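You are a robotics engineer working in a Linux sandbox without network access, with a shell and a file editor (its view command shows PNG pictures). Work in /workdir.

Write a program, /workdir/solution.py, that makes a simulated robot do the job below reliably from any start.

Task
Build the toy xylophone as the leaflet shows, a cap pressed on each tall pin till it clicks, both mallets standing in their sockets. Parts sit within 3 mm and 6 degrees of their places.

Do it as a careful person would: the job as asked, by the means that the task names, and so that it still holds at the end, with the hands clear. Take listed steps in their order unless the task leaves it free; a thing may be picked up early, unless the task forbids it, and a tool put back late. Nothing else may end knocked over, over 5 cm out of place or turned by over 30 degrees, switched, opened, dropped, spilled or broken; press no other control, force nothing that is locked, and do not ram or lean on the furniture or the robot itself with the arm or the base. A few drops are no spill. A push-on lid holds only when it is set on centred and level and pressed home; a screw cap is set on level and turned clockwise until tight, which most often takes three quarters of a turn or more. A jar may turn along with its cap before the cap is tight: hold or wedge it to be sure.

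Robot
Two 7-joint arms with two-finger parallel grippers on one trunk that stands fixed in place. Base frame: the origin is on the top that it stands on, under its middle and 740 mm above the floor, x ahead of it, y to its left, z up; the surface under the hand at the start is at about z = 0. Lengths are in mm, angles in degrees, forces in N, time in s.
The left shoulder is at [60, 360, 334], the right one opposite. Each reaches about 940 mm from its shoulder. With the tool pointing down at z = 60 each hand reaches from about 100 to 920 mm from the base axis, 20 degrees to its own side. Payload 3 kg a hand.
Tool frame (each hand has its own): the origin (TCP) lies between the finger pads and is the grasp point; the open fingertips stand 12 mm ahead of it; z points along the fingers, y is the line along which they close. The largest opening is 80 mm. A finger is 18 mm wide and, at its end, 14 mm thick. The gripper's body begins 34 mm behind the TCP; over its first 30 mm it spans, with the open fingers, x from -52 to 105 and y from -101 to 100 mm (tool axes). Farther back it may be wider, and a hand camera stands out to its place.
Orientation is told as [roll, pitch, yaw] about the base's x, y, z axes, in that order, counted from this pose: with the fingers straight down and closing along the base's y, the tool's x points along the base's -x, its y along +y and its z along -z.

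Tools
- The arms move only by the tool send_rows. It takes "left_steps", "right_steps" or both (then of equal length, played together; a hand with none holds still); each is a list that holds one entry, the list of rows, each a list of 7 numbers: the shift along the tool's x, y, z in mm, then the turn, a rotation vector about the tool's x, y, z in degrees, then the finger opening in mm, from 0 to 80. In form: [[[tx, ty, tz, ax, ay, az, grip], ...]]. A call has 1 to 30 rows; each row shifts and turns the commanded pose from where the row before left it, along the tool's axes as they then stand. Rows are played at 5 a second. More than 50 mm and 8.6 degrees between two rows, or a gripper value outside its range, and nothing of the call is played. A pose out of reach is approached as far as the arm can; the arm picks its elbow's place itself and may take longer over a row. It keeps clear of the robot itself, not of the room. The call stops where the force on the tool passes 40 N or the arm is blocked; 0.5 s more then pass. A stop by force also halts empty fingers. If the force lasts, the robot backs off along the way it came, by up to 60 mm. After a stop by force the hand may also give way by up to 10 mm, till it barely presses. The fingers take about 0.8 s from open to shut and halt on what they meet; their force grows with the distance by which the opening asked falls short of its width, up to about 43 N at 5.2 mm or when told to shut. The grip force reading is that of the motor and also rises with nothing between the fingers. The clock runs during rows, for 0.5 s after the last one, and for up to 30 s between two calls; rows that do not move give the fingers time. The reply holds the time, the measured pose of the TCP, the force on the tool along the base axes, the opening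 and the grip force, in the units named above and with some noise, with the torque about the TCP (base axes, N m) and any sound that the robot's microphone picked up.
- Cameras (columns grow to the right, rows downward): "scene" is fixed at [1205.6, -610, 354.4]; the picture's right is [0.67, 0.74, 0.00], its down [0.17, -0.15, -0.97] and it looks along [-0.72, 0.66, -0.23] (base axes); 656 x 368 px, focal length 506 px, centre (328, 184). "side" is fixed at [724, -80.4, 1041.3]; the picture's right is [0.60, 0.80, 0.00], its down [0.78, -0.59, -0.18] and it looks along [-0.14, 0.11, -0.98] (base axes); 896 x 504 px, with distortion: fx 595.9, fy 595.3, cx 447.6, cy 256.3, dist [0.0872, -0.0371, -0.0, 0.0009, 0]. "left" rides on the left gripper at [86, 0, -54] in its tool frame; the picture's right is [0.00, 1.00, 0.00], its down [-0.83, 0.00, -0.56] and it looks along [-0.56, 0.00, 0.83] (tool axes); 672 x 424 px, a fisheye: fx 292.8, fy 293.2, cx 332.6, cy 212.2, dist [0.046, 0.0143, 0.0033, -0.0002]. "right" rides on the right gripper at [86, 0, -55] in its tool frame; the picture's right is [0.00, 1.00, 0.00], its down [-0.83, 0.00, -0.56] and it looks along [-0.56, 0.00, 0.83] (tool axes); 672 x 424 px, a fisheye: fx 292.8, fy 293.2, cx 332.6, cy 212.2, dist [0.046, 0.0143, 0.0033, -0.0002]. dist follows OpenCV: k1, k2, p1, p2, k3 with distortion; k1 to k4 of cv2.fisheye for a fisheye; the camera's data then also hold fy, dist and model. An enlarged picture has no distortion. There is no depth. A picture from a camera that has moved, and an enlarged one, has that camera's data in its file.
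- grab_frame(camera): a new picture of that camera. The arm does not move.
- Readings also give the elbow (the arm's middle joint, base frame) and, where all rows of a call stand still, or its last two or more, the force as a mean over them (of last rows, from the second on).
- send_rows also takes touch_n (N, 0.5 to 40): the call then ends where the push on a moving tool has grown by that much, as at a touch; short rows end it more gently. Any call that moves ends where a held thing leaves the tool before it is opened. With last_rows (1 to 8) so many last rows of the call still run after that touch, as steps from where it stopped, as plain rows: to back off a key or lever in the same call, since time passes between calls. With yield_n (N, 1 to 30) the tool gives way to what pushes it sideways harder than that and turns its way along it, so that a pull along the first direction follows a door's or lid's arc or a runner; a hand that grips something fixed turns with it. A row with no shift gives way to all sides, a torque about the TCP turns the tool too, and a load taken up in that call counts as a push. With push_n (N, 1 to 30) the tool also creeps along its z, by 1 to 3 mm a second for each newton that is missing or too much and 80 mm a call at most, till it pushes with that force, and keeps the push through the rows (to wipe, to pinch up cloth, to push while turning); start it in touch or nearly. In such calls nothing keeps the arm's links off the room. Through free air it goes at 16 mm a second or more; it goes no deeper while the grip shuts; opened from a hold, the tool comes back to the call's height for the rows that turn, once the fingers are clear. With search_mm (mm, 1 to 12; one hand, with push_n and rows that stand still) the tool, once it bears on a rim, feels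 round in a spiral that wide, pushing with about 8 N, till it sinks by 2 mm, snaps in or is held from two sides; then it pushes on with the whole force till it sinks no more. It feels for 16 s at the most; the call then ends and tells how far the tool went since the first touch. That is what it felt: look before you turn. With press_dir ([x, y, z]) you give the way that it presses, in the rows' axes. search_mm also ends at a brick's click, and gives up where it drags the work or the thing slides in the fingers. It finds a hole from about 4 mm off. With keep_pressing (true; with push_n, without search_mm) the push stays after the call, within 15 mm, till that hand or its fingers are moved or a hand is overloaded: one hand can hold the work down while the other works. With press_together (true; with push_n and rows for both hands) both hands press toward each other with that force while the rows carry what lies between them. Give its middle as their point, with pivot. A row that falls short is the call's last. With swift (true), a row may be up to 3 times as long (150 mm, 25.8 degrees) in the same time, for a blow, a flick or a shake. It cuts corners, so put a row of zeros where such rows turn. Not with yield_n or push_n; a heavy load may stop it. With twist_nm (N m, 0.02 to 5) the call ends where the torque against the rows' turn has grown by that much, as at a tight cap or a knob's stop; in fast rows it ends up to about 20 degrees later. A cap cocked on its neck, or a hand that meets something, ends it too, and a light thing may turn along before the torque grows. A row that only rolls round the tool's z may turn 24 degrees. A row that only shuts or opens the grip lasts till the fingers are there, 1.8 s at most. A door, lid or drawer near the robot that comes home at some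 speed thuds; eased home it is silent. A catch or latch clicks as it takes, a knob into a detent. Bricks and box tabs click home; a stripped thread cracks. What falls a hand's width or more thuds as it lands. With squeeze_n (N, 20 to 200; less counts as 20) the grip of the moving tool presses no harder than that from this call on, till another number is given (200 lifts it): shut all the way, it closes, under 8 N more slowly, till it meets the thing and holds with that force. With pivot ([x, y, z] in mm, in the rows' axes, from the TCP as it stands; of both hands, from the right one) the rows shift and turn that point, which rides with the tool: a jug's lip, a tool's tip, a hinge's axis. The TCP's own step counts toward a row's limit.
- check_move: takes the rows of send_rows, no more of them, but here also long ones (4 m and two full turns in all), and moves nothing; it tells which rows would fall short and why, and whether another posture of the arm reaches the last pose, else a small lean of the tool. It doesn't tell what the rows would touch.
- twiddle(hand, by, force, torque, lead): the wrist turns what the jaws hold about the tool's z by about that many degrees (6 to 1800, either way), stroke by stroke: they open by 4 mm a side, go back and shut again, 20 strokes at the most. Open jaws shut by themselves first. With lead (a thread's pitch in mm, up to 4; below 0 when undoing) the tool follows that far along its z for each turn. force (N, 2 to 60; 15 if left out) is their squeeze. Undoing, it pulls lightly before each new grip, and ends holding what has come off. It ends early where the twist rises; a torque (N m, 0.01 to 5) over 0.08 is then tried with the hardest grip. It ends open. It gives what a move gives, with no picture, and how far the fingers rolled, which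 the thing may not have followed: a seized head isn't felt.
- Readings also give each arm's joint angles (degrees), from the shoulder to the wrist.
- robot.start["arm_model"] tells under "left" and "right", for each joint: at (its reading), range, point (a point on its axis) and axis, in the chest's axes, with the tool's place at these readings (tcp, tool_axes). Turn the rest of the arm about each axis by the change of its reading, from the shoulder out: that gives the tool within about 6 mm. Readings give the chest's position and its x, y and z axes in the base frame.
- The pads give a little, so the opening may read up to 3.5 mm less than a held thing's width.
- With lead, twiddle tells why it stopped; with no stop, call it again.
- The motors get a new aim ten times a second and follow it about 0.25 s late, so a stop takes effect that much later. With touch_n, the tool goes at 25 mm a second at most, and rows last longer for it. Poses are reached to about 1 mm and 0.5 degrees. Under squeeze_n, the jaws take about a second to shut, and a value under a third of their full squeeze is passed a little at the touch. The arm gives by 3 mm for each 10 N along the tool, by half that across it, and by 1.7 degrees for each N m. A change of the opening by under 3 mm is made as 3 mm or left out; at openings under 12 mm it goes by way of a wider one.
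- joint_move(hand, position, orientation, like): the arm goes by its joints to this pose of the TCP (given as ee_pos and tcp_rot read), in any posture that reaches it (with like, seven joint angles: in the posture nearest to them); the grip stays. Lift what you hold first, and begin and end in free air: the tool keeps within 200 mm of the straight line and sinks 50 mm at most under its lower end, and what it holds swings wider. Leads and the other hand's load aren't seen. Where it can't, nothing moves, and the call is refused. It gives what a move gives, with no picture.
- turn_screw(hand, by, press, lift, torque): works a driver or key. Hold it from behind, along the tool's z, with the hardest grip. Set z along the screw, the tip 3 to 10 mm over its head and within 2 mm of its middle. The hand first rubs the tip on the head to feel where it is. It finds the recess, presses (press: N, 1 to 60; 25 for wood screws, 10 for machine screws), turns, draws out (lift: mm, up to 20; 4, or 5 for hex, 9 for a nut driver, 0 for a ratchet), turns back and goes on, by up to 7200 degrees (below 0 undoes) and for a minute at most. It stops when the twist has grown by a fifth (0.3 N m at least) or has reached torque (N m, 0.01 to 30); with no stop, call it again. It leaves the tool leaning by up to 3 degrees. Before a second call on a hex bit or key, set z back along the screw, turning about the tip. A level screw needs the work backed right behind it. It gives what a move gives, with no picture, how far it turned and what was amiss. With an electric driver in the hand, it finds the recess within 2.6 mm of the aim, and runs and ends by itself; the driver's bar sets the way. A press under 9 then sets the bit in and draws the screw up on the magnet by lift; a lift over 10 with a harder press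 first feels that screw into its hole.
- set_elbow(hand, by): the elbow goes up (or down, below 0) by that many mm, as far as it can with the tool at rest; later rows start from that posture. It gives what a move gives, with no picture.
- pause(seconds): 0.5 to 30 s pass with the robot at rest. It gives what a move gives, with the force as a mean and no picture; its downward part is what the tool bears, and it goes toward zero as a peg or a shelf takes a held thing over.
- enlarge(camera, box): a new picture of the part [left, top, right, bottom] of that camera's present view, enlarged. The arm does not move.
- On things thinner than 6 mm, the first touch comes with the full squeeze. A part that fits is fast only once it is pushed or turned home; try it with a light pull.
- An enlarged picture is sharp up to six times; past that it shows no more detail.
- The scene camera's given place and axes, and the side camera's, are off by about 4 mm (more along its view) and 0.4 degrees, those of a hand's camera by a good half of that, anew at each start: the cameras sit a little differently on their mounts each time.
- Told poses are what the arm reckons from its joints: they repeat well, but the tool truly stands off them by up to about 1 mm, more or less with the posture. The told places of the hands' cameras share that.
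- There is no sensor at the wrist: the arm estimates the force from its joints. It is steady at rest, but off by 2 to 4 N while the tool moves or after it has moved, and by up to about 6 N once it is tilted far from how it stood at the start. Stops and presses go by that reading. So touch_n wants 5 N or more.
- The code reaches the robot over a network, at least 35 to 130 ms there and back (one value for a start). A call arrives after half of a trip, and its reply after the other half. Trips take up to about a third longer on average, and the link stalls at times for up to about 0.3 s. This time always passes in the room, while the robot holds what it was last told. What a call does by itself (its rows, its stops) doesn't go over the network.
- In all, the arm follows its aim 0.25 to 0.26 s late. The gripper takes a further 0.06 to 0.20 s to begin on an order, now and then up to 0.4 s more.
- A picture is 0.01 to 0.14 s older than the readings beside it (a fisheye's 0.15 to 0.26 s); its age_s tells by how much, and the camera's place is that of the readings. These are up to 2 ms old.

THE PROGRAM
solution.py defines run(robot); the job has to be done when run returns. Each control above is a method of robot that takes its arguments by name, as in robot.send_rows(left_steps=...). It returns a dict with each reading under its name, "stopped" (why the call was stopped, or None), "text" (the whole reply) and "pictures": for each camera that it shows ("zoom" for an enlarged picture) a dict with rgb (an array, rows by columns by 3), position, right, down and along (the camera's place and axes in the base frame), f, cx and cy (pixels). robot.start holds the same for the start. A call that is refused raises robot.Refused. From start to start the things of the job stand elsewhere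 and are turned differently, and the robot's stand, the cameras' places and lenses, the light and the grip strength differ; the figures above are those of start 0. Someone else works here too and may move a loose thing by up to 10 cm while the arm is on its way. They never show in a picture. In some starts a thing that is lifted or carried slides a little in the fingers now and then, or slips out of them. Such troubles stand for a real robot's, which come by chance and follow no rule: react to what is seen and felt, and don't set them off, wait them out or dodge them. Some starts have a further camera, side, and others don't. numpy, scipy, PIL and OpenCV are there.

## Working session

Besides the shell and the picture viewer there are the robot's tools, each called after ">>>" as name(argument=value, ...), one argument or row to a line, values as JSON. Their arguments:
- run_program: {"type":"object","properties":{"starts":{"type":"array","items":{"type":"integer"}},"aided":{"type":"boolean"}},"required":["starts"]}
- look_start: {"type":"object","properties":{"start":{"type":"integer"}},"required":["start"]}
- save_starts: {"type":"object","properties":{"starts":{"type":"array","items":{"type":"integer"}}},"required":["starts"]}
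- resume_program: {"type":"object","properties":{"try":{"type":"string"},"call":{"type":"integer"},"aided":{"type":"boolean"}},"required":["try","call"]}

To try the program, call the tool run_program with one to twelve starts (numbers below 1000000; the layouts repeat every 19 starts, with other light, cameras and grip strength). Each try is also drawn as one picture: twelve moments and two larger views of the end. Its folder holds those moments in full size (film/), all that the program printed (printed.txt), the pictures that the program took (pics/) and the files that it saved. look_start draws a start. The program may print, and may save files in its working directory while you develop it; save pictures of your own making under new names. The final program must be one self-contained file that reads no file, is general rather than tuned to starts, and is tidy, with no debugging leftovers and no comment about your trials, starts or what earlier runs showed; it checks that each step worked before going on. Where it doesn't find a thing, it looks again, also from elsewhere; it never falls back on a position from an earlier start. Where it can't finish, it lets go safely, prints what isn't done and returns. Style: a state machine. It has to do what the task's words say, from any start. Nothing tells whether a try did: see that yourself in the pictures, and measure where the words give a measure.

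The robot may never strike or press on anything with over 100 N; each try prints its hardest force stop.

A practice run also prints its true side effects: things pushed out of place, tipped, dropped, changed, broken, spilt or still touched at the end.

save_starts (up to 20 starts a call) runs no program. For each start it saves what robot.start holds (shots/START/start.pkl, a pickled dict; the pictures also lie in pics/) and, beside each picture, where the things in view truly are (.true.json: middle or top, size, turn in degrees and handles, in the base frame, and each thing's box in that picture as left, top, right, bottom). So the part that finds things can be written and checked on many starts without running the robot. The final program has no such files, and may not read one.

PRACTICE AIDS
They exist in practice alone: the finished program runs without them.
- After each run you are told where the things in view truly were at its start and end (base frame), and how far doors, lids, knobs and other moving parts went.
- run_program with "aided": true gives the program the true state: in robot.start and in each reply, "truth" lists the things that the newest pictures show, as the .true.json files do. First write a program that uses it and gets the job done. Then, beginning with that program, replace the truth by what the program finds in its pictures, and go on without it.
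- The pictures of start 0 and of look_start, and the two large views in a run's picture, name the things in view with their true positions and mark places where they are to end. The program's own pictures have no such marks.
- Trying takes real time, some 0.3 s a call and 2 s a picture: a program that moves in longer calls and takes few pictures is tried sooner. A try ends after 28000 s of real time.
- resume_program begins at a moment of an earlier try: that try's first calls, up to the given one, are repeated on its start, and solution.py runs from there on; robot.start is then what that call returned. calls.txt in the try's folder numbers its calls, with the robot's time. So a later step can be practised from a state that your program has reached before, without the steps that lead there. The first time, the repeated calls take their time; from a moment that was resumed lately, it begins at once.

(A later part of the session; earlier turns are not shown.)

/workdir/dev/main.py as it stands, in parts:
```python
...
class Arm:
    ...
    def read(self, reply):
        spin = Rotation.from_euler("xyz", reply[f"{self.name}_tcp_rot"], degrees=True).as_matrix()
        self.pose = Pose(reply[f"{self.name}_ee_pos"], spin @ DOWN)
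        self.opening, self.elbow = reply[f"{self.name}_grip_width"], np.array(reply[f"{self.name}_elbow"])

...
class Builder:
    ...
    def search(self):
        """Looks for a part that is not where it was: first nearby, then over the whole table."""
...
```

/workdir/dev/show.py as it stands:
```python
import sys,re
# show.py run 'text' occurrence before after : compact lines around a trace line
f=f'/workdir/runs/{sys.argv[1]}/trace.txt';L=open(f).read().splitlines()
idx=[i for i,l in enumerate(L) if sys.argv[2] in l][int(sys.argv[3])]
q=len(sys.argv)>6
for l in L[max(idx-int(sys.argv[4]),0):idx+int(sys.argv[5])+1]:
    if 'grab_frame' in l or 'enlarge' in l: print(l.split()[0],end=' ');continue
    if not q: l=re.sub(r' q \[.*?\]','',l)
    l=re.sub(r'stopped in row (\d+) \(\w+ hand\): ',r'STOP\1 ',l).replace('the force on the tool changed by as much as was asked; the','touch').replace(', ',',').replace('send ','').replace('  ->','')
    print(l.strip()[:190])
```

```bash
cd /workdir; cat src/e_scene.py src/g_plan.py
```

```text
# ---------------------------------------------------------------- what is known of the table

MOUNT_PLAY = (3, 3, 4, 0.15, 0.15, 0.15)


class Scene:
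    """The frame, the leaflet's stand and the parts, as last seen."""

    def __init__(self):
        self.steps, self.loose = leaflet_steps(), []
        self.frame = self.leaflet = None
        self.frame_cloud, self.stand_cloud = frame_cloud(), stand_cloud()
        self.table = np.zeros((0, 2))

    def seated(self, kind=Part):
        return [step for step in self.steps if step.done and isinstance(step.part, kind)]

    def seated_solids(self, kind):
        """In the frame's axes."""
        return [solid.at(step.seat) for step in self.seated(kind) for solid in step.part.solids if solid.layer != MARK]

    def covers(self, kind=Part):
        """What may hide other things: the robot's foot, the leaflet's stand and the seated parts of a kind."""
        stand = [stand_solid().at(self.leaflet)] if self.leaflet else []
        return [ROBOT_FOOT] + stand + [solid.at(self.frame) for solid in self.seated_solids(kind)]

    def obstacles(self, without=None):
        clouds = [part.pose(part.cloud) for part in self.loose if part is not without]
        if self.leaflet:
            clouds.append(self.leaflet(self.stand_cloud))
        if self.frame:
            clouds += [self.frame(self.frame_cloud), *((self.frame @ s.seat)(s.part.cloud) for s in self.seated())]
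        return np.vstack([np.zeros((0, 3)), *clouds])

    def forget(self, part):
        self.loose = [other for other in self.loose if other is not part]

    def note_table(self, points):
        """Widens the known part of the table by the place of something that lies on it."""
        points = np.vstack([self.table, points[:, :2]])
        self.table = points[ConvexHull(points).vertices]

    def beyond_table(self, points):
        """How far points lie outside the known part of the table."""
        sides = ConvexHull(self.table).equations
        return (points[..., :2] @ sides[:, :2].T + sides[:, 2]).max(-1)

    def frame_solids(self, fine):
        bars = {step.part.colour for step in self.seated(Bar)}
        capped = len(self.seated(Cap))
        solids = rail_solids() + [bore_solid(n) for n in range(len(self.seated(Mallet)), len(SOCKETS))]
        if fine:
            solids += [pin for n, c in enumerate(BARS) for pin in pin_solids(c, c in bars)[n < capped:]]
        return solids + self.seated_solids(Bar)

    def find_frame(self, view, centre, half):
        """The best fit of the frame, with what it carries by now, anywhere in a square."""
        bars = [(s.look, [s.points[[1, 3, 7, 5], :2]], 1 / len(BARS)) for s in self.seated_solids(Bar)]
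        rails = [solid.points[[1, 3, 7, 5], :2] for solid in rail_solids()]
        beside = [rail + (0, side * 17) for rail in rails for side in (-1, 1)]
        ends = [rectangle(x - 8, x + 8, -50, 50) for x in (-158, 158)]
        patches = [("felt", rails, 1.0), ("felt", beside, -0.8), ("felt", ends, -0.3), *bars]
        covers = self.covers(())
        matches = Plan([view], centre, half, 170, RAIL_TOP + 4 * bool(bars), 3.0, covers).matches(patches, range(0, 360, 3), 0.25, 100)
        best = best_fit(fit([view], self.frame_solids(False), upright(*pose.p[:2], 0, pose.yaw + flip), ON_TABLE,
                            (8, 5, 3, 2), covers) for pose in matches[:2] for flip in (0, 180))
        return best if best and best.quality > 0.55 and best.length > 400 else None

    def track_frame(self, views, covers=()):
        """Measures the frame near where it was. Returns whether it is still there.

        The rails tell little about a shift along them, so the pins are tried at several such shifts.
        """
        covers, solids = [*covers, *self.covers((Cap, Mallet))], self.frame_solids(True)

        def refined(pose):
            return fit(views, solids, pose, (3, 3, 0, 0, 0, 2), (2.5, 1.5, 1, 0.8), covers)

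        best = refined(self.frame)
        if best.merit < 0.68 or best.pose.distance(self.frame) > 1.8:
            rough = fit(views, self.frame_solids(False), self.frame, (0.3, 20, 0, 0, 0, 20), (6, 3), covers).pose
            starts = [best.pose] + [rough.nudged(x=x) for x in steps(-17.5, 17.5, 3.5)]
            best = refined(max(map(refined, starts), key=lambda f: f.merit).pose)
        if best.merit < 0.52 or best.length < 150:
            return False
        self.frame = best.pose
        return True

    def refind_frame(self, view, covers):
        """Looks for the frame farther around where it was. Returns whether it is found."""
        found = self.find_frame(view, self.frame.p, 160)
        if found:
            self.frame = found.pose
        return bool(found) and self.track_frame([view], covers)

    def fit_with_mount(self, views):
        """Fits the frame and the camera's place on its hand together: from where the frame was, else from where it seems to be."""
        def refined(pose):
            rough = fit(views, self.frame_solids(False), pose, ON_TABLE, (6, 4, 2.5), self.covers(), MOUNT_PLAY)
            fine = fit([view.remounted(rough.mount) for view in views], self.frame_solids(True), rough.pose, ON_TABLE,
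                       (1.5, 1, 0.8), self.covers(), MOUNT_PLAY)
            return replace(fine, mount=rough.mount @ fine.mount)

        fits = [refined(self.frame)]
        if fits[0].merit < 0.78:
            seen = self.find_frame(views[-1], self.frame.p, 160) or fits[0]
            fits += [refined(seen.pose.nudged(x=x)) for x in steps(-18, 18, 6)]
        return max(fits, key=lambda f: f.merit)

    @staticmethod
    def find_leaflet(view, centre, half):
        side = LEAFLET_WIDTH / 2
        front, ends = rectangle(3, 20, -side, side), [rectangle(-12, 0, y - 15, y + 15) for y in (-side - 20, side + 20)]
        patches = [("grey", [rectangle(-25, -2, -side, side)], 1.0), ("wood", [front], 0.5), ("grey", [front], -0.5),
                   ("grey", ends, -0.4)]
        matches = Plan([view], centre, half, 100, 0.0, 5.0).matches(patches, range(0, 360, 3), 0.7, 60)
        best = best_fit(fit([view], [leaflet_solid()], pose, (40, 40, 0, 0, 0, 10), (30, 20, 10, 5, 3))
                        for pose in matches[:3] if pose.inverse(view.camera.p)[0] > 0)
        return best if best and best.quality > 0.45 and best.fill > 0.8 else None

    def note(self, new):
        """Enters a part in place of the entry that it had before. White spots far off the known table are no caps."""
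        if isinstance(new, Cap) and self.beyond_table(new.pose.p) > 160:
            return
        apart = np.inf if isinstance(new, Bar) else 15
        self.loose = [old for old in self.loose if not (old.like(new) and old.pose.distance(new.pose) < apart)] + [new]

    def scan(self, view, centre, half):
        """Brings the list of loose parts up to date for a square of the table. Returns those that it saw."""
        mask, cell = view.without(self.covers((Cap, Mallet))), 2.0 if half < 200 else 2.5
        self.loose = [part for part in self.loose if not self.is_gone(part, view, mask)]
        seen = [part for part in self.loose if part.examined or part.doubtful]
        covers = self.covers() + [solid for part in seen for solid in part.covers()]
        plan = Plan([view], centre, half, 85, BAR_HEIGHT, cell, covers)
        for kind in {step.part.name: step.part for step in self.steps if not step.done}.values():
            if isinstance(kind, Mallet):
                covers += [s for part in self.loose if part.name == "red bar" for s in part.covers()]
                plan = Plan([view], centre, half, 30, BALL_RADIUS, cell, covers)
            for new in kind.find(view, plan, covers):
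                if not isinstance(new, Cap):
                    self.note_table(new.pose(new.cloud))
                self.note(new)
                seen.append(new)
        return seen

    def find_fallen(self, kind, views, centre, half):
        """Enters the parts of a kind that several views agree on, at any height and however they lie. Returns them."""
        others = [part for part in self.loose if part.like(kind) and not isinstance(part, Bar)]
        covers, fits, found = self.covers((Cap, Mallet)) + [solid for part in others for solid in part.covers()], [], []
        for height in steps(8, 60, 13) if len(views) > 1 else ():
            plan = Plan(views, centre, half, 85, height, 2.0 if half < 300 else 3.0, covers)
            fits += filter(None, (kind.locate(views, pose, covers) for pose in kind.matches(plan)))
        for pose in (f.pose for f in sorted(fits, key=lambda f: -f.evidence) if f.pose.p[2] > 2):
            in_line = any(angle_between(pose.p - v.camera.p, part.pose.p - v.camera.p) < 2.5 for v in views for part in found)
            if not in_line and not (found and isinstance(kind, Bar)):
                found.append(kind.at(pose))
                self.note(found[-1])
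        return found

    @staticmethod
    def is_gone(part, view, mask):
        """Whether the picture shows the part's place and nothing of the part there."""
        marks = part.pose(part.marks)
        if not view.sees(marks, mask).all() or part.pose.distance(view.camera) > 450:
            return False
        look = part.solids[0].look
        return likeness(sample(view.rgb, view.pixels(marks)[None]), "grey" if look == "white" else look).mean() < 0.1


# ---------------------------------------------------------------- planning

TAKER_OPENING = 40.0
TAKER_CLOUD = np.vstack([box(*(steps(*span, 9) for span in spans)) for spans in finger_boxes(TAKER_OPENING) + HAND_BOXES[:2]])


def line_gap(points, a, b):
    along = np.clip((points - a) @ (b - a) / ((b - a) @ (b - a)), 0, 1)
    return float(np.linalg.norm(points - a - along[:, None] * (b - a), axis=1).min(initial=500))


def shortfall(value, wanted, unit_size):
    return (max(wanted - value, 0) / unit_size) ** 2


@dataclass
class Reach:
    """A way to put a hand somewhere, and how much speaks against it."""
    cost: float
    arm: Arm
    tool: Pose
    opening: float
    part: Part = None
    grip: Pose = None


class Planner:
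    """Weighs tool poses and paths against the things on the table and the reach of the arms."""

    def __init__(self, scene, arms):
        self.scene, self.arms = scene, arms
        bases = [lathe(*[(80, z) for z in steps(20, 380, 30)], centre=arm.shoulder[:2] - (4, 8 * arm.side)) for arm in arms]
        self.trunk = np.vstack([*bases, lathe(*[(55, z) for z in steps(10, 105, 20)])])
        self.refresh()

    def refresh(self, without=None):
        self.points = self.scene.obstacles(without)
        self.tall = self.points[self.points[:, 2] > 80]

    def gaps(self, arm, tool, opening):
        """The room around the fingers, the hand and the links behind it."""
        local, fingers = tool.inverse(self.points), finger_boxes(opening)
        elbow, wrist, _ = arm.posture(tool)
        flange, back = tool((0, 0, -130)), tool((0, 0, -240))
        across = 90 * unit(np.cross(back - wrist, tool.R[:, 2]))
        rods = (flange, back, 55), (back, wrist, 60), (wrist - across, wrist + across, 48), (wrist, elbow, 70)
        links = min(line_gap(self.tall, a, b) - radius for a, b, radius in rods)
        return (min(box_gap(local, fingers), lowest(tool, fingers) + 3),
                min(box_gap(local, HAND_BOXES), lowest(tool, HAND_BOXES)), min(links, wrist[2] - 60))

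    def strain(self, arm, tool):
        """What speaks against a pose from the arm's side alone."""
        _, wrist, roll = arm.posture(tool)
        reach, off_centre = np.linalg.norm(wrist - arm.shoulder), abs(roll + 45)
        if not 170 < reach < 697 or off_centre > 148:
            return np.inf
        room, crossed_over = box_gap(tool.inverse(self.trunk), HAND_BOXES), arm.side * tool.p[1] < 0
        if crossed_over and room < 8:
            return np.inf
        return (shortfall(-reach, -640, 15) + shortfall(reach, 270, 20) + shortfall(-off_centre, -110, 15)
                + shortfall(room, 25, 10))

    def cost(self, arm, tool, opening):
        strain = self.strain(arm, tool)
        if strain == np.inf:
            return strain
        fingers, hand, links = self.gaps(arm, tool, opening)
        if fingers < -1 or hand < -5 or links < 0:
            return np.inf
        return strain + shortfall(fingers, 2.5, 0.7) + shortfall(hand, 8, 2) + shortfall(links, 30, 8)

    def jaws(self, width, tool):
        """The opening, and the shift along it, that leave the most room on both sides of both fingertips."""
        local = tool.inverse(self.points)
        local = local[(np.abs(local) < 60).all(1)]
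        choices = [(play, 0.0) for play in (6, 4, 2.5, 1.5, 1)] + [(play + 2, side * 2) for play in (2.5, 1.5, 1) for side in (-1, 1)]

        def room(choice):
            play, shift = choice
            return min(box_gap(local - (0, shift, 0), finger_boxes(width + 2 * play)), play - abs(shift)) + 0.01 * play

        play, shift = max(choices, key=room)
        return width + 2 * play, shift, play - abs(shift)

    def seating(self, arm, step, grip):
        """The ways in which an arm can bring a part that it holds by `grip` to its seat, best first."""
        seat, part, ways = self.scene.frame @ step.seat, step.part, []
        if isinstance(part, Bar):
            targets = [(seat.nudged(rz=yaw).nudged(rx=roll), (roll / 2.5) ** 2) for yaw in (0, 180) for roll in (0, -2, 2, -4, 4)]
            targets = [(t.raised(ON_RAILS + BAR_HEIGHT / 2 + 0.8 - fingertip_height(t @ grip)), c) for t, c in targets]
        else:
            axis = "rz" if isinstance(part, Cap) else "rx"
            targets = [(seat.nudged(**{axis: yaw}), 0.0) for yaw in range(0, 360, 15)]
        opening = part.width_at(grip) + 8
        for target, effort in targets:
            tool = target @ grip
            effort += abs(arm.posture(tool)[2] - arm.posture(arm.pose)[2]) / 200
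            ways.append(Reach(effort + self.cost(arm, tool, opening), arm, tool, opening, part, grip))
        return sorted((way for way in ways if way.cost < np.inf), key=lambda way: way.cost)

    def other(self, arm):
        return self.arms[arm is self.arms[0]]

    def onlooker(self, place):
        """The arm that has a place nearest to the middle of its reach."""
        return min(self.arms, key=lambda arm: abs(np.linalg.norm((place - arm.shoulder)[:2]) - 510))

    def onward_cost(self, arm, step, grip):
        """What speaks against seating a part without setting it down in between."""
        lean, effort = angle_between(grip.R[:, 2], -UP), 0.0
        if isinstance(step.part, Mallet):
            room = self.passing_room(grip)
            ways = self.seating(self.other(arm), step, Mallet.by_ball) if room > 4 and 60 < grip.p[0] < 112 else []
            effort = shortfall(room, 14, 4)
        elif isinstance(step.part, Cap):
            ways = self.seating(arm, step, grip) if lean < 7 and grip.p[2] < 15 else []
        else:
            ways = self.seating(arm, step, grip) if lean < 16 and abs(grip.p[0]) < 32 and fingertip_height(grip) > -4.5 else []
        return effort + ways[0].cost if ways else np.inf

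    @staticmethod
    def passing_room(grip):
        """The gap between a hand that holds a mallet by `grip` and one that takes it by the ball."""
        return box_gap((grip.inverse @ Mallet.by_ball.nudged(rz=90))(TAKER_CLOUD), HAND_BOXES)

    def pickups(self, step, parts):
        """Yields the ways to pick up one of these parts, best first, counting what it takes to seat it afterwards."""
        self.refresh()
        ideal = min(self.onward_cost(arm, step, step.part.grips()[0][0]) for arm in self.arms)
        ways = []
        for part in parts:
            self.refresh(part)
            for grip, effort in part.grips():
                tool, fits_in_hand = part.pose @ grip, box_gap(grip.inverse(part.cloud), HAND_BOXES) > 5
                arms = [arm for arm in self.arms if fits_in_hand and self.strain(arm, tool) < np.inf]
                if arms:
                    opening, shift, play = self.jaws(part.width_at(grip), tool)
                    tool = tool.nudged(y=shift)
                for arm in arms:
                    cost = effort + self.cost(arm, tool, opening) + shortfall(play, 2.5, 0.7) + arm.pose.distance(tool) / 400
                    cost += abs(arm.posture(tool)[2] - arm.posture(arm.pose)[2]) / 200
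                    if cost < np.inf:
                        ways.append((cost, len(ways), False, Reach(cost, arm, tool, opening, part, grip)))
        heapq.heapify(ways)
        while ways:
            cost, number, counted, way = heapq.heappop(ways)
            if counted:
                yield way
                continue
            self.refresh(way.part)
            onward = self.onward_cost(way.arm, step, way.grip) - min(ideal, 1e3)
            way.cost += min(onward, RELAY_COST)
            heapq.heappush(ways, (way.cost, number, True, way))

    def free_places(self, rim):
        """Places on the known table at which the points `rim` keep clear of all things, each with its room."""
        things, table, places = cKDTree(self.points[self.points[:, 2] < 80, :2]), self.scene.table, []
        spots = box(*(steps(low, high, 10) for low, high in zip(table.min(0), table.max(0))), (0,))
        spots = spots[things.query(spots[:, :2])[0] > 18]
        for yaw in range(0, 360, 15):
            points = (spots[:, None] + rim @ turn(z=yaw).T)[..., :2]
            rooms = things.query(points, distance_upper_bound=40)[0].min(1)
            free = (rooms > 10) & (self.scene.beyond_table(points).max(1) < 0)
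            places += [(upright(*spot, yaw), room) for spot, room in zip(spots[free], rooms[free])]
        return places[::len(places) // 2500 + 1]

    def set_downs(self, arm, step):
        """Yields ways to lay the held part on a free place, first those from which it is best taken up again."""
        self.refresh()
        (release, rest), opening, ways = arm.part.release(arm.grip), arm.part.width_at(arm.grip) + 12, []
        for place, room in self.free_places(rest(arm.part.cloud[::3])):
            tool = place @ release
            cost = self.cost(arm, tool, opening)
            if cost < 40:
                cost += min(20, *(self.strain(self.other(arm), tool.nudged(rz=r)) for r in (0, 180)))
                cost += shortfall(room, 35, 8) + arm.pose.distance(tool) / 200
                ways.append(Reach(cost, arm, tool, opening, arm.part.at(place @ rest)))
        ways, spares = sorted(ways, key=lambda way: way.cost), []
        while ways and len(spares) < 12:
            way, ways = ways[0], [other for other in ways if not other.tool.near(ways[0].tool, 25, 20)]
            onward = next(self.pickups(step, [way.part]), None)
            if onward and onward.cost < RELAY_COST:
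                yield way
            else:
                spares.append((onward.cost if onward else np.inf, len(spares), way))
        yield from (way for _, _, way in sorted(spares))

    def hand_overs(self, giver):
        """Poses of a mallet between the two hands, best first."""
        self.refresh()
        along, ways = unit((0, giver.side, -1)), []
        for x, y, z in itertools.product((460, 520, 580), (-150, -50, 50, 150), (205, 260, 330)):
            mallet = Pose((x, y, z), axes(along, (0, giver.side, 1)))
            taking = self.taking(mallet)
            cost = self.cost(giver, mallet @ giver.grip, 30) + self.cost(self.other(giver), taking, TAKER_OPENING) + z / 40
            room = np.linalg.norm(self.points - mallet((STICK_END, 0, 0)), axis=1).min()
            ways.append((cost + shortfall(room, 70, 10) + abs(x - 520) / 100 + abs(y - 50 * giver.side) / 200, len(ways), mallet))
        return [mallet for cost, _, mallet in sorted(ways) if cost < np.inf]

    @staticmethod
    def taking(mallet):
        """The tool pose that takes a mallet by its ball, the camera on the robot's side."""
        return Pose(mallet(Mallet.by_ball.p), axes((-1, 0, 0), mallet.R[:, 0]))

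    def room(self, arm, tool):
        """The least gap around a travelling hand and what it holds."""
        fingers, hand, links = self.gaps(arm, tool, max(arm.opening, arm.asked))
        if not arm.part:
            return min(fingers, hand, links)
        pose = tool @ arm.grip.inverse
        extents = [list(zip(s.points.min(0), s.points.max(0))) for s in arm.part.solids]
        return min(fingers, hand, links, box_gap(pose.inverse(self.points), extents), lowest(pose, extents))

    def routes(self, arm, goal, free):
        """Yields clear paths to a pose, the plainest first; none unless the pose has `free` mm of room."""
        self.refresh()
        start = arm.pose
        if self.room(arm, goal) < free:
            return
        needed = min(12.0, self.room(arm, start) - 1, self.room(arm, goal) - 1)
        nearest = min(215, arm.stretch(start) - 20, arm.stretch(goal) - 20)
        aside = self.scene.leaflet.R[:, 0] if self.scene.leaflet else np.array([1.0, 0, 0])
        low, top = sorted((start.p[2], goal.p[2]))
        heights = top, max(top, low + 120), max(top, 340)
        legs = [(start, goal), *((start.at_height(z), goal.at_height(z)) for z in heights)]
        legs += [(arm.eased(a), arm.eased(b)) for a, b in legs if not (arm.eased(a).near(a, 5, 5) and arm.eased(b).near(b, 5, 5))]
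        for (a, b), detour in itertools.product(legs, (0, 80, 160, 280)):
            path = arm.path(a, b, [(a.p + b.p) / 2 + detour * aside])
            if a is not start:
                path = arm.path(start, a) + path + arm.path(b, goal)
            within = all(nearest < arm.stretch(pose) < 705 and not arm.shuns(pose) for pose in path[1:])
            if within and all(self.room(arm, pose) >= needed for pose in path):
                yield path
```

```bash
cd /workdir; cat > dev/t56.py <<'EOF'
import re,glob
for f in sorted(glob.glob('/workdir/runs/03[12]*/trace.txt')):
    run=f.split('/')[-2];L=open(f).read().splitlines();st=None;cur=[];fits=[]
    for l in L:
        m=re.match(r'    fit find_in_hand .* d (\[.*?\]) (\[.*?\]) n(\d+) s(\S+) f(\S+) b(\S+)',l)
        if m and st=='seat_mallet': cur.append(((float(m[4])+2*float(m[6]))/3,m[2]));continue
        if cur:
            first=cur[0];best=max(cur[1:],default=(0,0));use=best if best[0]>max(first[0]+.06,.65) else first
            fits.append('%.2f%s'%(use[0],'' if use is first else '*'));cur=[]
        m=re.match(r'STATE (\S+)',l)
        if m: st=m[1];fits=[]
        if st=='seat_mallet' and 'touch_n' in l:
            m=re.search(r'#(\d+) .*-> \[(.*?)\] \[(.*?)\] w (\S+) F \[(.*?)\] q \[.*?\] (.*)',l)
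            print(run[2:],m[1],'z',m[2].split(',')[2],'rot',m[3].split(',')[:2],'F',m[5].split(',')[2],'TOUCH' if 'stopped' in m[6] else '-',*fits)
EOF
python3 dev/t56.py
```

```text
1_start58 755 z  148.5 rot ['0.2', ' -0.1'] F  6.4 - 1.00 0.98
1_start58 804 z  148.0 rot ['0.1', ' -0.6'] F  4.8 - 0.98 0.98
1_start59 772 z  148.2 rot ['0.4', ' 0.5'] F  5.8 - 1.00 0.99
1_start59 820 z  147.8 rot ['0.5', ' -0.2'] F  3.7 - 0.96 0.95
1_start61 677 z  146.7 rot ['0.4', ' 0.6'] F  1.5 - 1.00 0.98
1_start61 726 z  147.6 rot ['0.0', ' 1.0'] F  1.6 - 1.00 0.96
1_start62 720 z  147.7 rot ['-0.1', ' 0.6'] F  4.2 - 0.98 0.98
1_start62 770 z  147.2 rot ['-0.5', ' 0.3'] F  4.5 - 0.93 0.97
1_start63 1220 z  146.9 rot ['-0.5', ' 0.3'] F  2.5 - 1.00 1.00
1_start63 1268 z  148.7 rot ['0.4', ' 0.3'] F  2.7 - 1.00 0.91
1_start64 766 z  148.3 rot ['1.0', ' 0.5'] F  3.5 - 0.98 0.87
1_start64 844 z  149.2 rot ['1.0', ' -0.4'] F  6.8 - 0.98 0.97
1_start65 681 z  147.5 rot ['-0.5', ' 0.6'] F  4.7 - 0.89 0.88
1_start65 757 z  147.4 rot ['0.0', ' 0.6'] F  2.9 - 0.99 0.99
1_start66 699 z  147.2 rot ['-0.4', ' 0.0'] F  3.9 - 0.96 1.00
1_start66 750 z  146.9 rot ['1.1', ' 0.0'] F  5.4 - 0.90 0.99
1_start73 798 z  147.9 rot ['-0.9', ' 0.3'] F  3.5 - 0.93 0.99
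1_start73 845 z  146.7 rot ['0.2', ' 0.6'] F  2.6 - 1.00 0.98
1_start79 688 z  147.1 rot ['-0.6', ' 1.0'] F  4.1 - 0.99 0.96
1_start79 773 z  147.5 rot ['0.4', ' 0.5'] F  5.0 - 0.93 1.00
2_start67 675 z  148.2 rot ['0.4', ' 1.3'] F  4.1 - 0.97 0.98
2_start67 725 z  147.7 rot ['-0.2', ' 0.9'] F  3.0 - 0.90 0.97
2_start68 629 z  148.5 rot ['0.9', ' 0.3'] F  4.1 - 0.99 0.99
2_start68 683 z  146.2 rot ['-1.1', ' 11.5'] F  1.7 - 0.98 0.80* 0.87* 0.80
2_start68 833 z  147.4 rot ['-0.3', ' -0.5'] F  2.9 - 0.97 0.78
2_start70 623 z  146.8 rot ['-0.1', ' 0.0'] F  2.8 - 1.00 0.99
2_start70 674 z  148.3 rot ['0.6', ' 0.4'] F  3.8 - 1.00 0.80
2_start71 698 z  147.7 rot ['0.4', ' 0.1'] F  3.9 - 1.00 1.00
2_start71 747 z  148.2 rot ['0.1', ' 0.4'] F  4.8 - 1.00 0.96
2_start72 651 z  147.6 rot ['0.0', ' 0.3'] F  2.4 - 1.00 0.99
2_start72 699 z  147.4 rot ['0.6', ' 0.7'] F  2.7 - 0.99 0.84
2_start74 657 z  147.2 rot ['-0.2', ' 0.3'] F  3.7 - 1.00 0.98
2_start74 707 z  148.7 rot ['0.9', ' 0.4'] F  3.1 - 0.96 0.86
2_start76 628 z  148.1 rot ['0.2', ' 0.0'] F  0.8 TOUCH 1.00 0.97
2_start76 676 z  147.8 rot ['0.4', ' -0.5'] F  3.7 - 1.00 0.95
2_start83 776 z  146.5 rot ['0.4', ' -0.5'] F  5.0 - 1.00 0.92
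2_start83 848 z  147.8 rot ['0.7', ' 0.1'] F  4.3 - 0.99 0.94
2_start84 710 z  147.6 rot ['0.5', ' -0.3'] F  4.5 - 0.96 0.97
2_start84 784 z  147.2 rot ['0.0', ' -0.2'] F  6.0 - 0.98 0.94
2_start92 719 z  146.9 rot ['0.0', ' 0.2'] F  6.0 - 0.98 0.87
2_start92 771 z  147.4 rot ['0.8', ' 1.3'] F  4.8 TOUCH 0.98 0.94
2_start94 811 z  147.3 rot ['0.3', ' -0.1'] F  2.7 - 0.98 0.98
2_start94 948 z  147.4 rot ['0.3', ' 0.6'] F  3.0 - 0.97 1.00
2_start98 856 z  148.2 rot ['0.8', ' 0.6'] F  4.9 - 0.94 0.99
2_start98 959 z  148.2 rot ['-0.2', ' -0.6'] F  5.7 - 1.00 0.89
```

```bash
cd /workdir; python3 dev/show.py 032_start68 '#683 ' 0 110 6 | cut -c1-170 | awk '!/fit find_in_hand/ || ++n%6==1'; cat dev/t20.py
```

```text
#660 r 2 [520.2,47.9,204.7] [45.1,0.4,0.4] w 25.2 F [-0.5,-2.5,0.2]
#661 l 2 [520.1,109.8,149.6] [0.3,-44.9,-90.5] w 29.6 F [-4.0,4.0,-3.0]
#662 l 4 [519.8,127.8,167.2] [0.3,-44.9,-90.5] w 29.6 F [-3.7,3.0,-4.6]
#663 l 3 [520.0,159.8,218.8] [0.3,-44.9,-90.5] w 29.6 F [-3.7,4.2,-3.3]
#665 l 22 [380.0,620.0,451.3] [0.2,0.2,30.1] w 29.6 F [-0.1,1.3,0.1]
STATE seat_mallet a mallet in socket 2 right t=835 cpu=128
#666 fit find_in_hand [519.8,49.8,202.8] y90.1 t45.0 d [0.1,0.08,0.46] [0.0,0.2,-0.1] n151 s0.99 f0.99 b0.97
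#668 r 10 [645.6,-108.3,187.4] [0.0,0.2,25.1] w 25.2 F [0.1,-0.5,0.0]
fit find_in_hand [645.2,-108.3,184.6] y-163.4 t88.9 d [0.36,0.17,0.1] [0.0,-1.2,0.1] n153 s0.52 f0.95 b0.72
fit find_in_hand [645.8,-109.6,183.9] y57.4 t87.2 d [0.9,0.02,-1.24] [-0.0,1.2,-0.1] n151 s0.37 f0.91 b0.33
fit find_in_hand [644.9,-108.5,184.8] y29.6 t88.1 d [-0.09,-0.14,0.21] [-0.0,2.2,-2.3] n137 s0.64 f0.95 b0.69
fit find_in_hand [645.1,-108.0,184.6] y-127.6 t86.2 d [0.31,0.12,0.33] [0.0,-0.3,-0.3] n154 s0.41 f0.95 b0.63
#670 fit track_frame [529.3,-200.6,0.0] y9.9 t0.0 d [-0.83,1.02,0.0] [0.0,0.0,-0.3] n498 s0.88 f0.95 b0.87
#671 r 2 [646.1,-106.1,187.0] [-0.5,7.6,25.1] w 25.2 F [-1.7,-1.2,1.9]
fit find_in_hand [644.8,-106.9,184.6] y-151.4 t89.9 d [0.5,-0.12,-0.37] [-0.0,0.1,2.4] n151 s0.83 f0.95 b0.77
fit find_in_hand [645.2,-106.9,184.3] y-153.3 t89.7 d [0.98,-0.19,-0.5] [-0.0,0.2,-3.1] n154 s0.66 f0.95 b0.78
fit find_in_hand [645.8,-109.9,183.4] y69.8 t82.7 d [1.34,0.15,-3.4] [0.0,-3.3,0.7] n148 s0.27 f0.93 b0.44
fit find_in_hand [644.6,-106.9,184.7] y-148.4 t89.5 d [0.4,0.01,-0.34] [0.0,-3.5,4.8] n152 s0.80 f0.95 b0.80
fit find_in_hand [644.4,-105.9,184.5] y-137.6 t85.5 d [0.78,0.14,0.68] [-0.0,0.6,2.0] n155 s0.35 f0.92 b0.35
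#673 fit track_frame [529.2,-201.0,0.0] y9.8 t0.0 d [-0.19,-0.38,0.0] [0.0,0.0,-0.1] n592 s0.91 f0.97 b0.90
#674 r 2 [646.1,-106.8,186.8] [-0.9,11.5,24.1] w 25.2 F [-1.4,-2.4,-0.2]
fit find_in_hand [644.3,-107.3,185.1] y-148.4 t88.9 d [-0.49,0.24,0.48] [0.0,1.1,5.0] n151 s0.75 f0.95 b0.82
fit find_in_hand [645.1,-107.5,184.5] y-154.0 t89.6 d [0.31,-0.0,0.01] [-0.0,0.5,-3.0] n153 s0.61 f0.95 b0.80
fit find_in_hand [644.5,-107.5,185.0] y28.4 t88.6 d [-0.64,-0.48,0.38] [0.0,2.5,-4.3] n123 s0.63 f0.94 b0.64
fit find_in_hand [644.3,-107.1,185.2] y-145.2 t88.8 d [-0.55,0.21,0.53] [0.0,-2.7,3.3] n149 s0.70 f0.96 b0.71
fit find_in_hand [644.5,-105.9,185.1] y-140.2 t85.3 d [-0.45,0.04,1.61] [0.0,1.1,-0.2] n154 s0.40 f0.94 b0.39
#676 fit track_frame [529.1,-200.8,0.0] y9.9 t0.0 d [-0.01,0.16,0.0] [0.0,0.0,0.0] n660 s0.89 f0.96 b0.90
#677 r 2 [646.4,-106.4,181.4] [-0.9,11.5,24.1] w 25.2 F [-0.4,-0.7,-0.9]
#678 r 2 [647.2,-106.9,178.3] [-0.6,11.0,24.2] w 25.2 F [-0.9,-1.0,-0.6]
#679 r 2 [645.3,-107.0,177.3] [-1.1,10.8,24.0] w 25.2 F [-0.7,-0.5,0.0]
#680 r 2 [647.3,-106.2,176.6] [-0.9,11.5,24.1] w 25.2 F [-2.0,-2.4,-1.2]
#681 r 2 [645.7,-106.5,177.5] [-0.6,11.0,24.1] w 25.2 F [-2.1,-1.6,-0.3]
#682 r 2 [646.4,-107.3,177.1] [-1.1,10.8,24.1] w 25.2 F [-0.7,-1.0,-0.1]
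#683 r 11 {'touch_n': 7} -> [645.9,-106.4,146.2] [-1.1,11.5,24.1] w 25.2 F [-1.3,-2.8,1.7]
#684 r 2 [646.1,-106.7,145.1] [-0.8,11.1,24.2] w 42.2 F [-2.1,-2.3,0.8]
#685 r 3 [646.1,-106.5,160.2] [-0.8,11.1,24.2] w 42.2 F [-0.2,-2.1,-1.2]
#686 r 3 [646.1,-106.2,205.5] [-0.8,11.1,24.2] w 42.2 F [-2.8,0.8,-0.9]
STATE check_seat a mallet in socket 2 right t=855 cpu=130
#687 fit track_frame [529.2,-201.2,0.0] y9.9 t0.0 d [0.01,-0.38,0.0] [0.0,0.0,0.0] n695 s0.92 f0.98 b0.91
from dbg import *
import sys
run=sys.argv[1];calls=[int(c) for c in sys.argv[2:]]
R=[r for r in records(run) if r['call'] in calls]
ims=[]
for r in R:
    im=cv2.imread(r['file'])[...,::-1].copy();im=cv2.resize(im,None,fx=420/im.shape[0],fy=420/im.shape[0],interpolation=cv2.INTER_AREA)
    cv2.putText(im,'%d %s'%(r['call'],r['state']),(4,16),0,.5,(255,255,0),1);ims.append(im)
save(ims,3)
```

```bash
cd /workdir/dev; python3 t20.py 032_start68 666 669 672 675 670 687
```

```text
Traceback (most recent call last):
  File "/workdir/dev/t20.py", line 4, in <module>
    R=[r for r in records(run) if r['call'] in calls]
                  ~~~~~~~^^^^^
  File "/workdir/dev/dbg.py", line 39, in records
    if m: mount[cam]=mount[cam]@Pose(np.array(m.group(1).split(),float),turn(*np.array(m.group(2).split(),float)))
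                                     ~~~~~~~~^^^^^^^^^^^^^^^^^^^^^^^^^^
ValueError: could not convert string to float: '531.0,'
```

View /workdir/v/a.png

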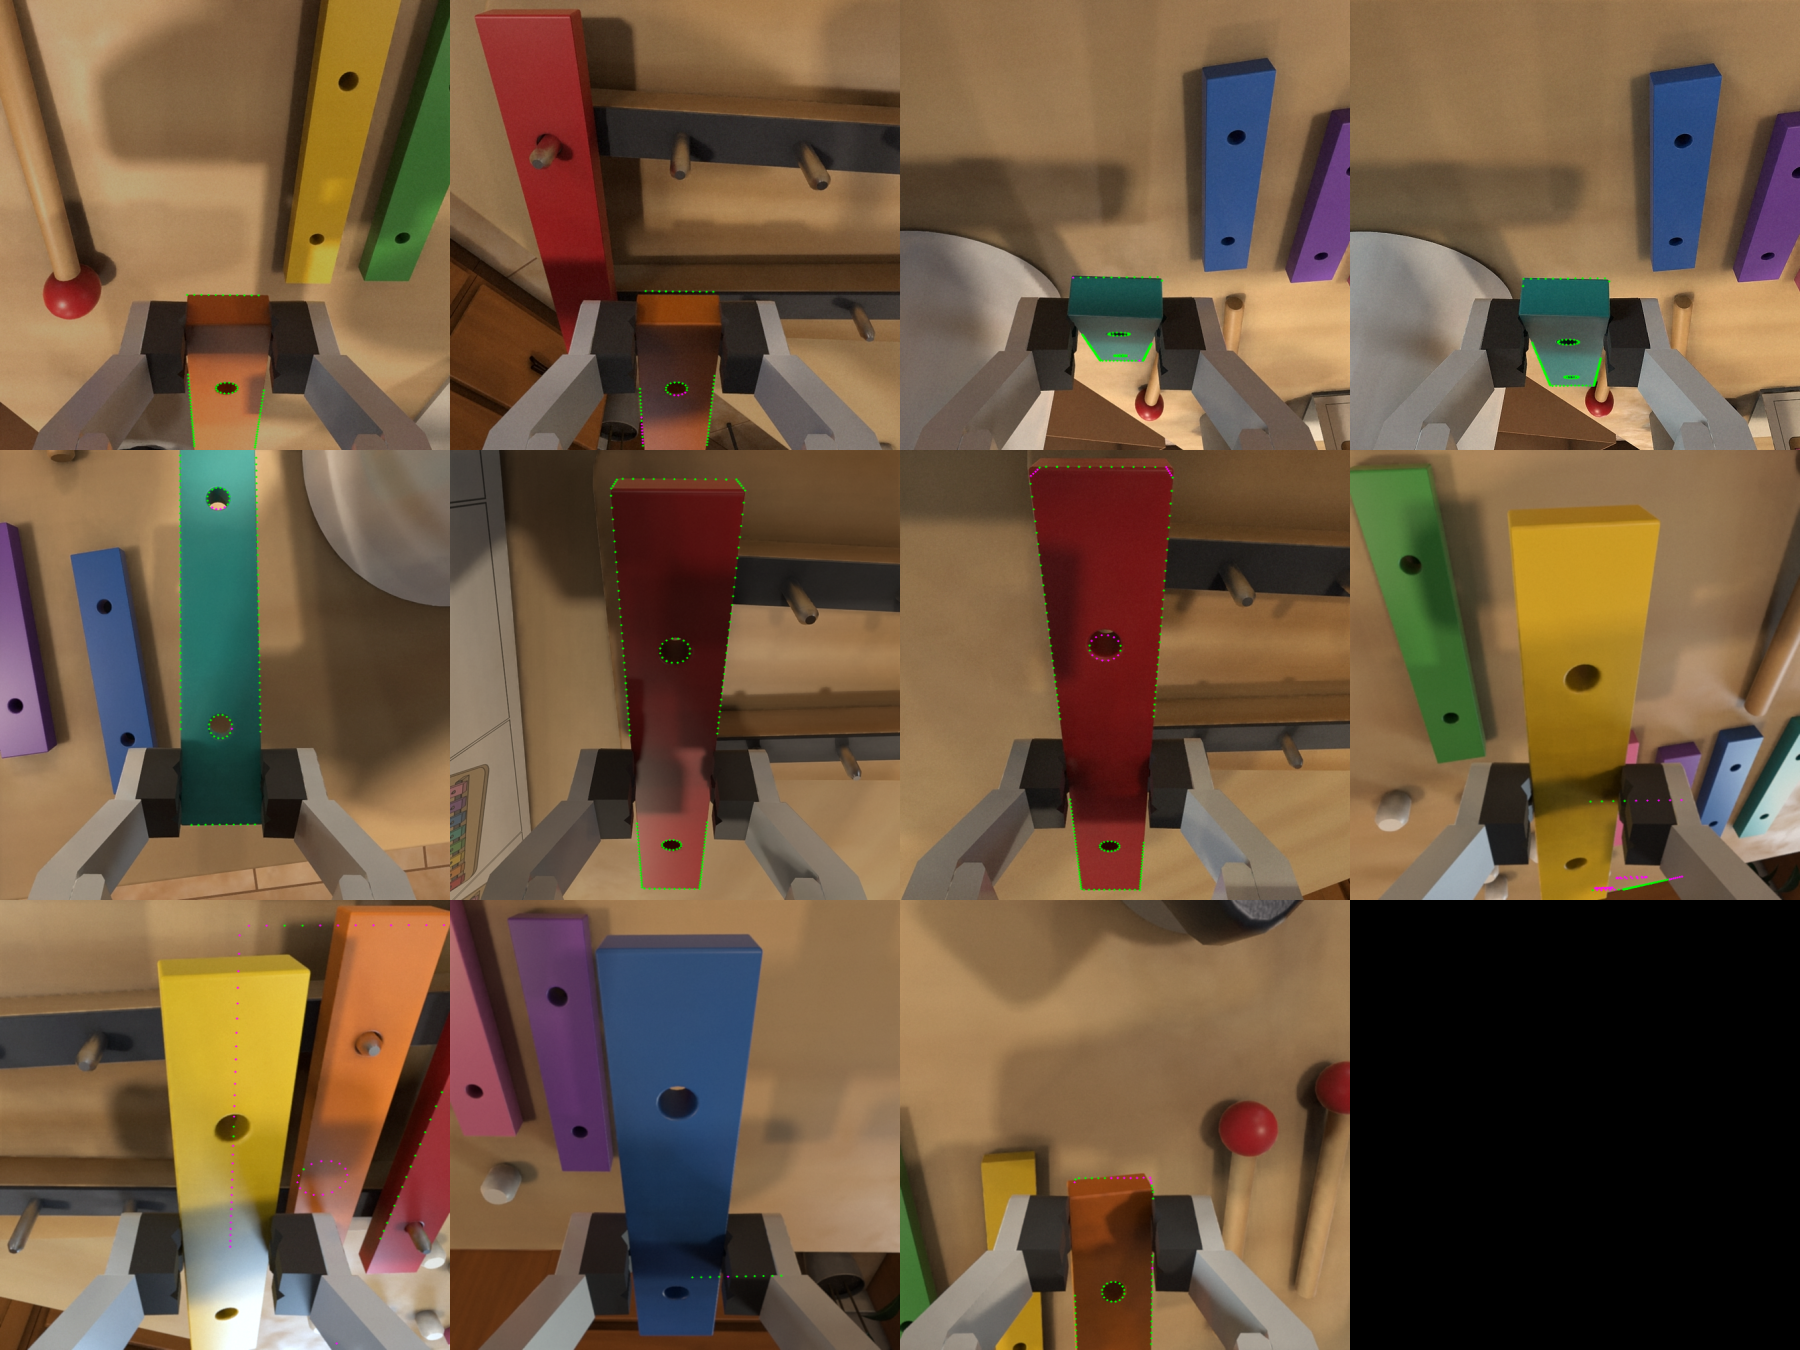

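```bash
cd /workdir/dev; sed -i "s/m=re.search(r'mount \\\\\[/m=re.search(r' mount \\\\[/" dbg.py; grep -n "mount \\\\\[" dbg.py; python3 t20.py 032_start68 666 669 672 675 670 687
```

```text
38:        m=re.search(r' mount \[(.*?)\] \[(.*?)\]',l)
```

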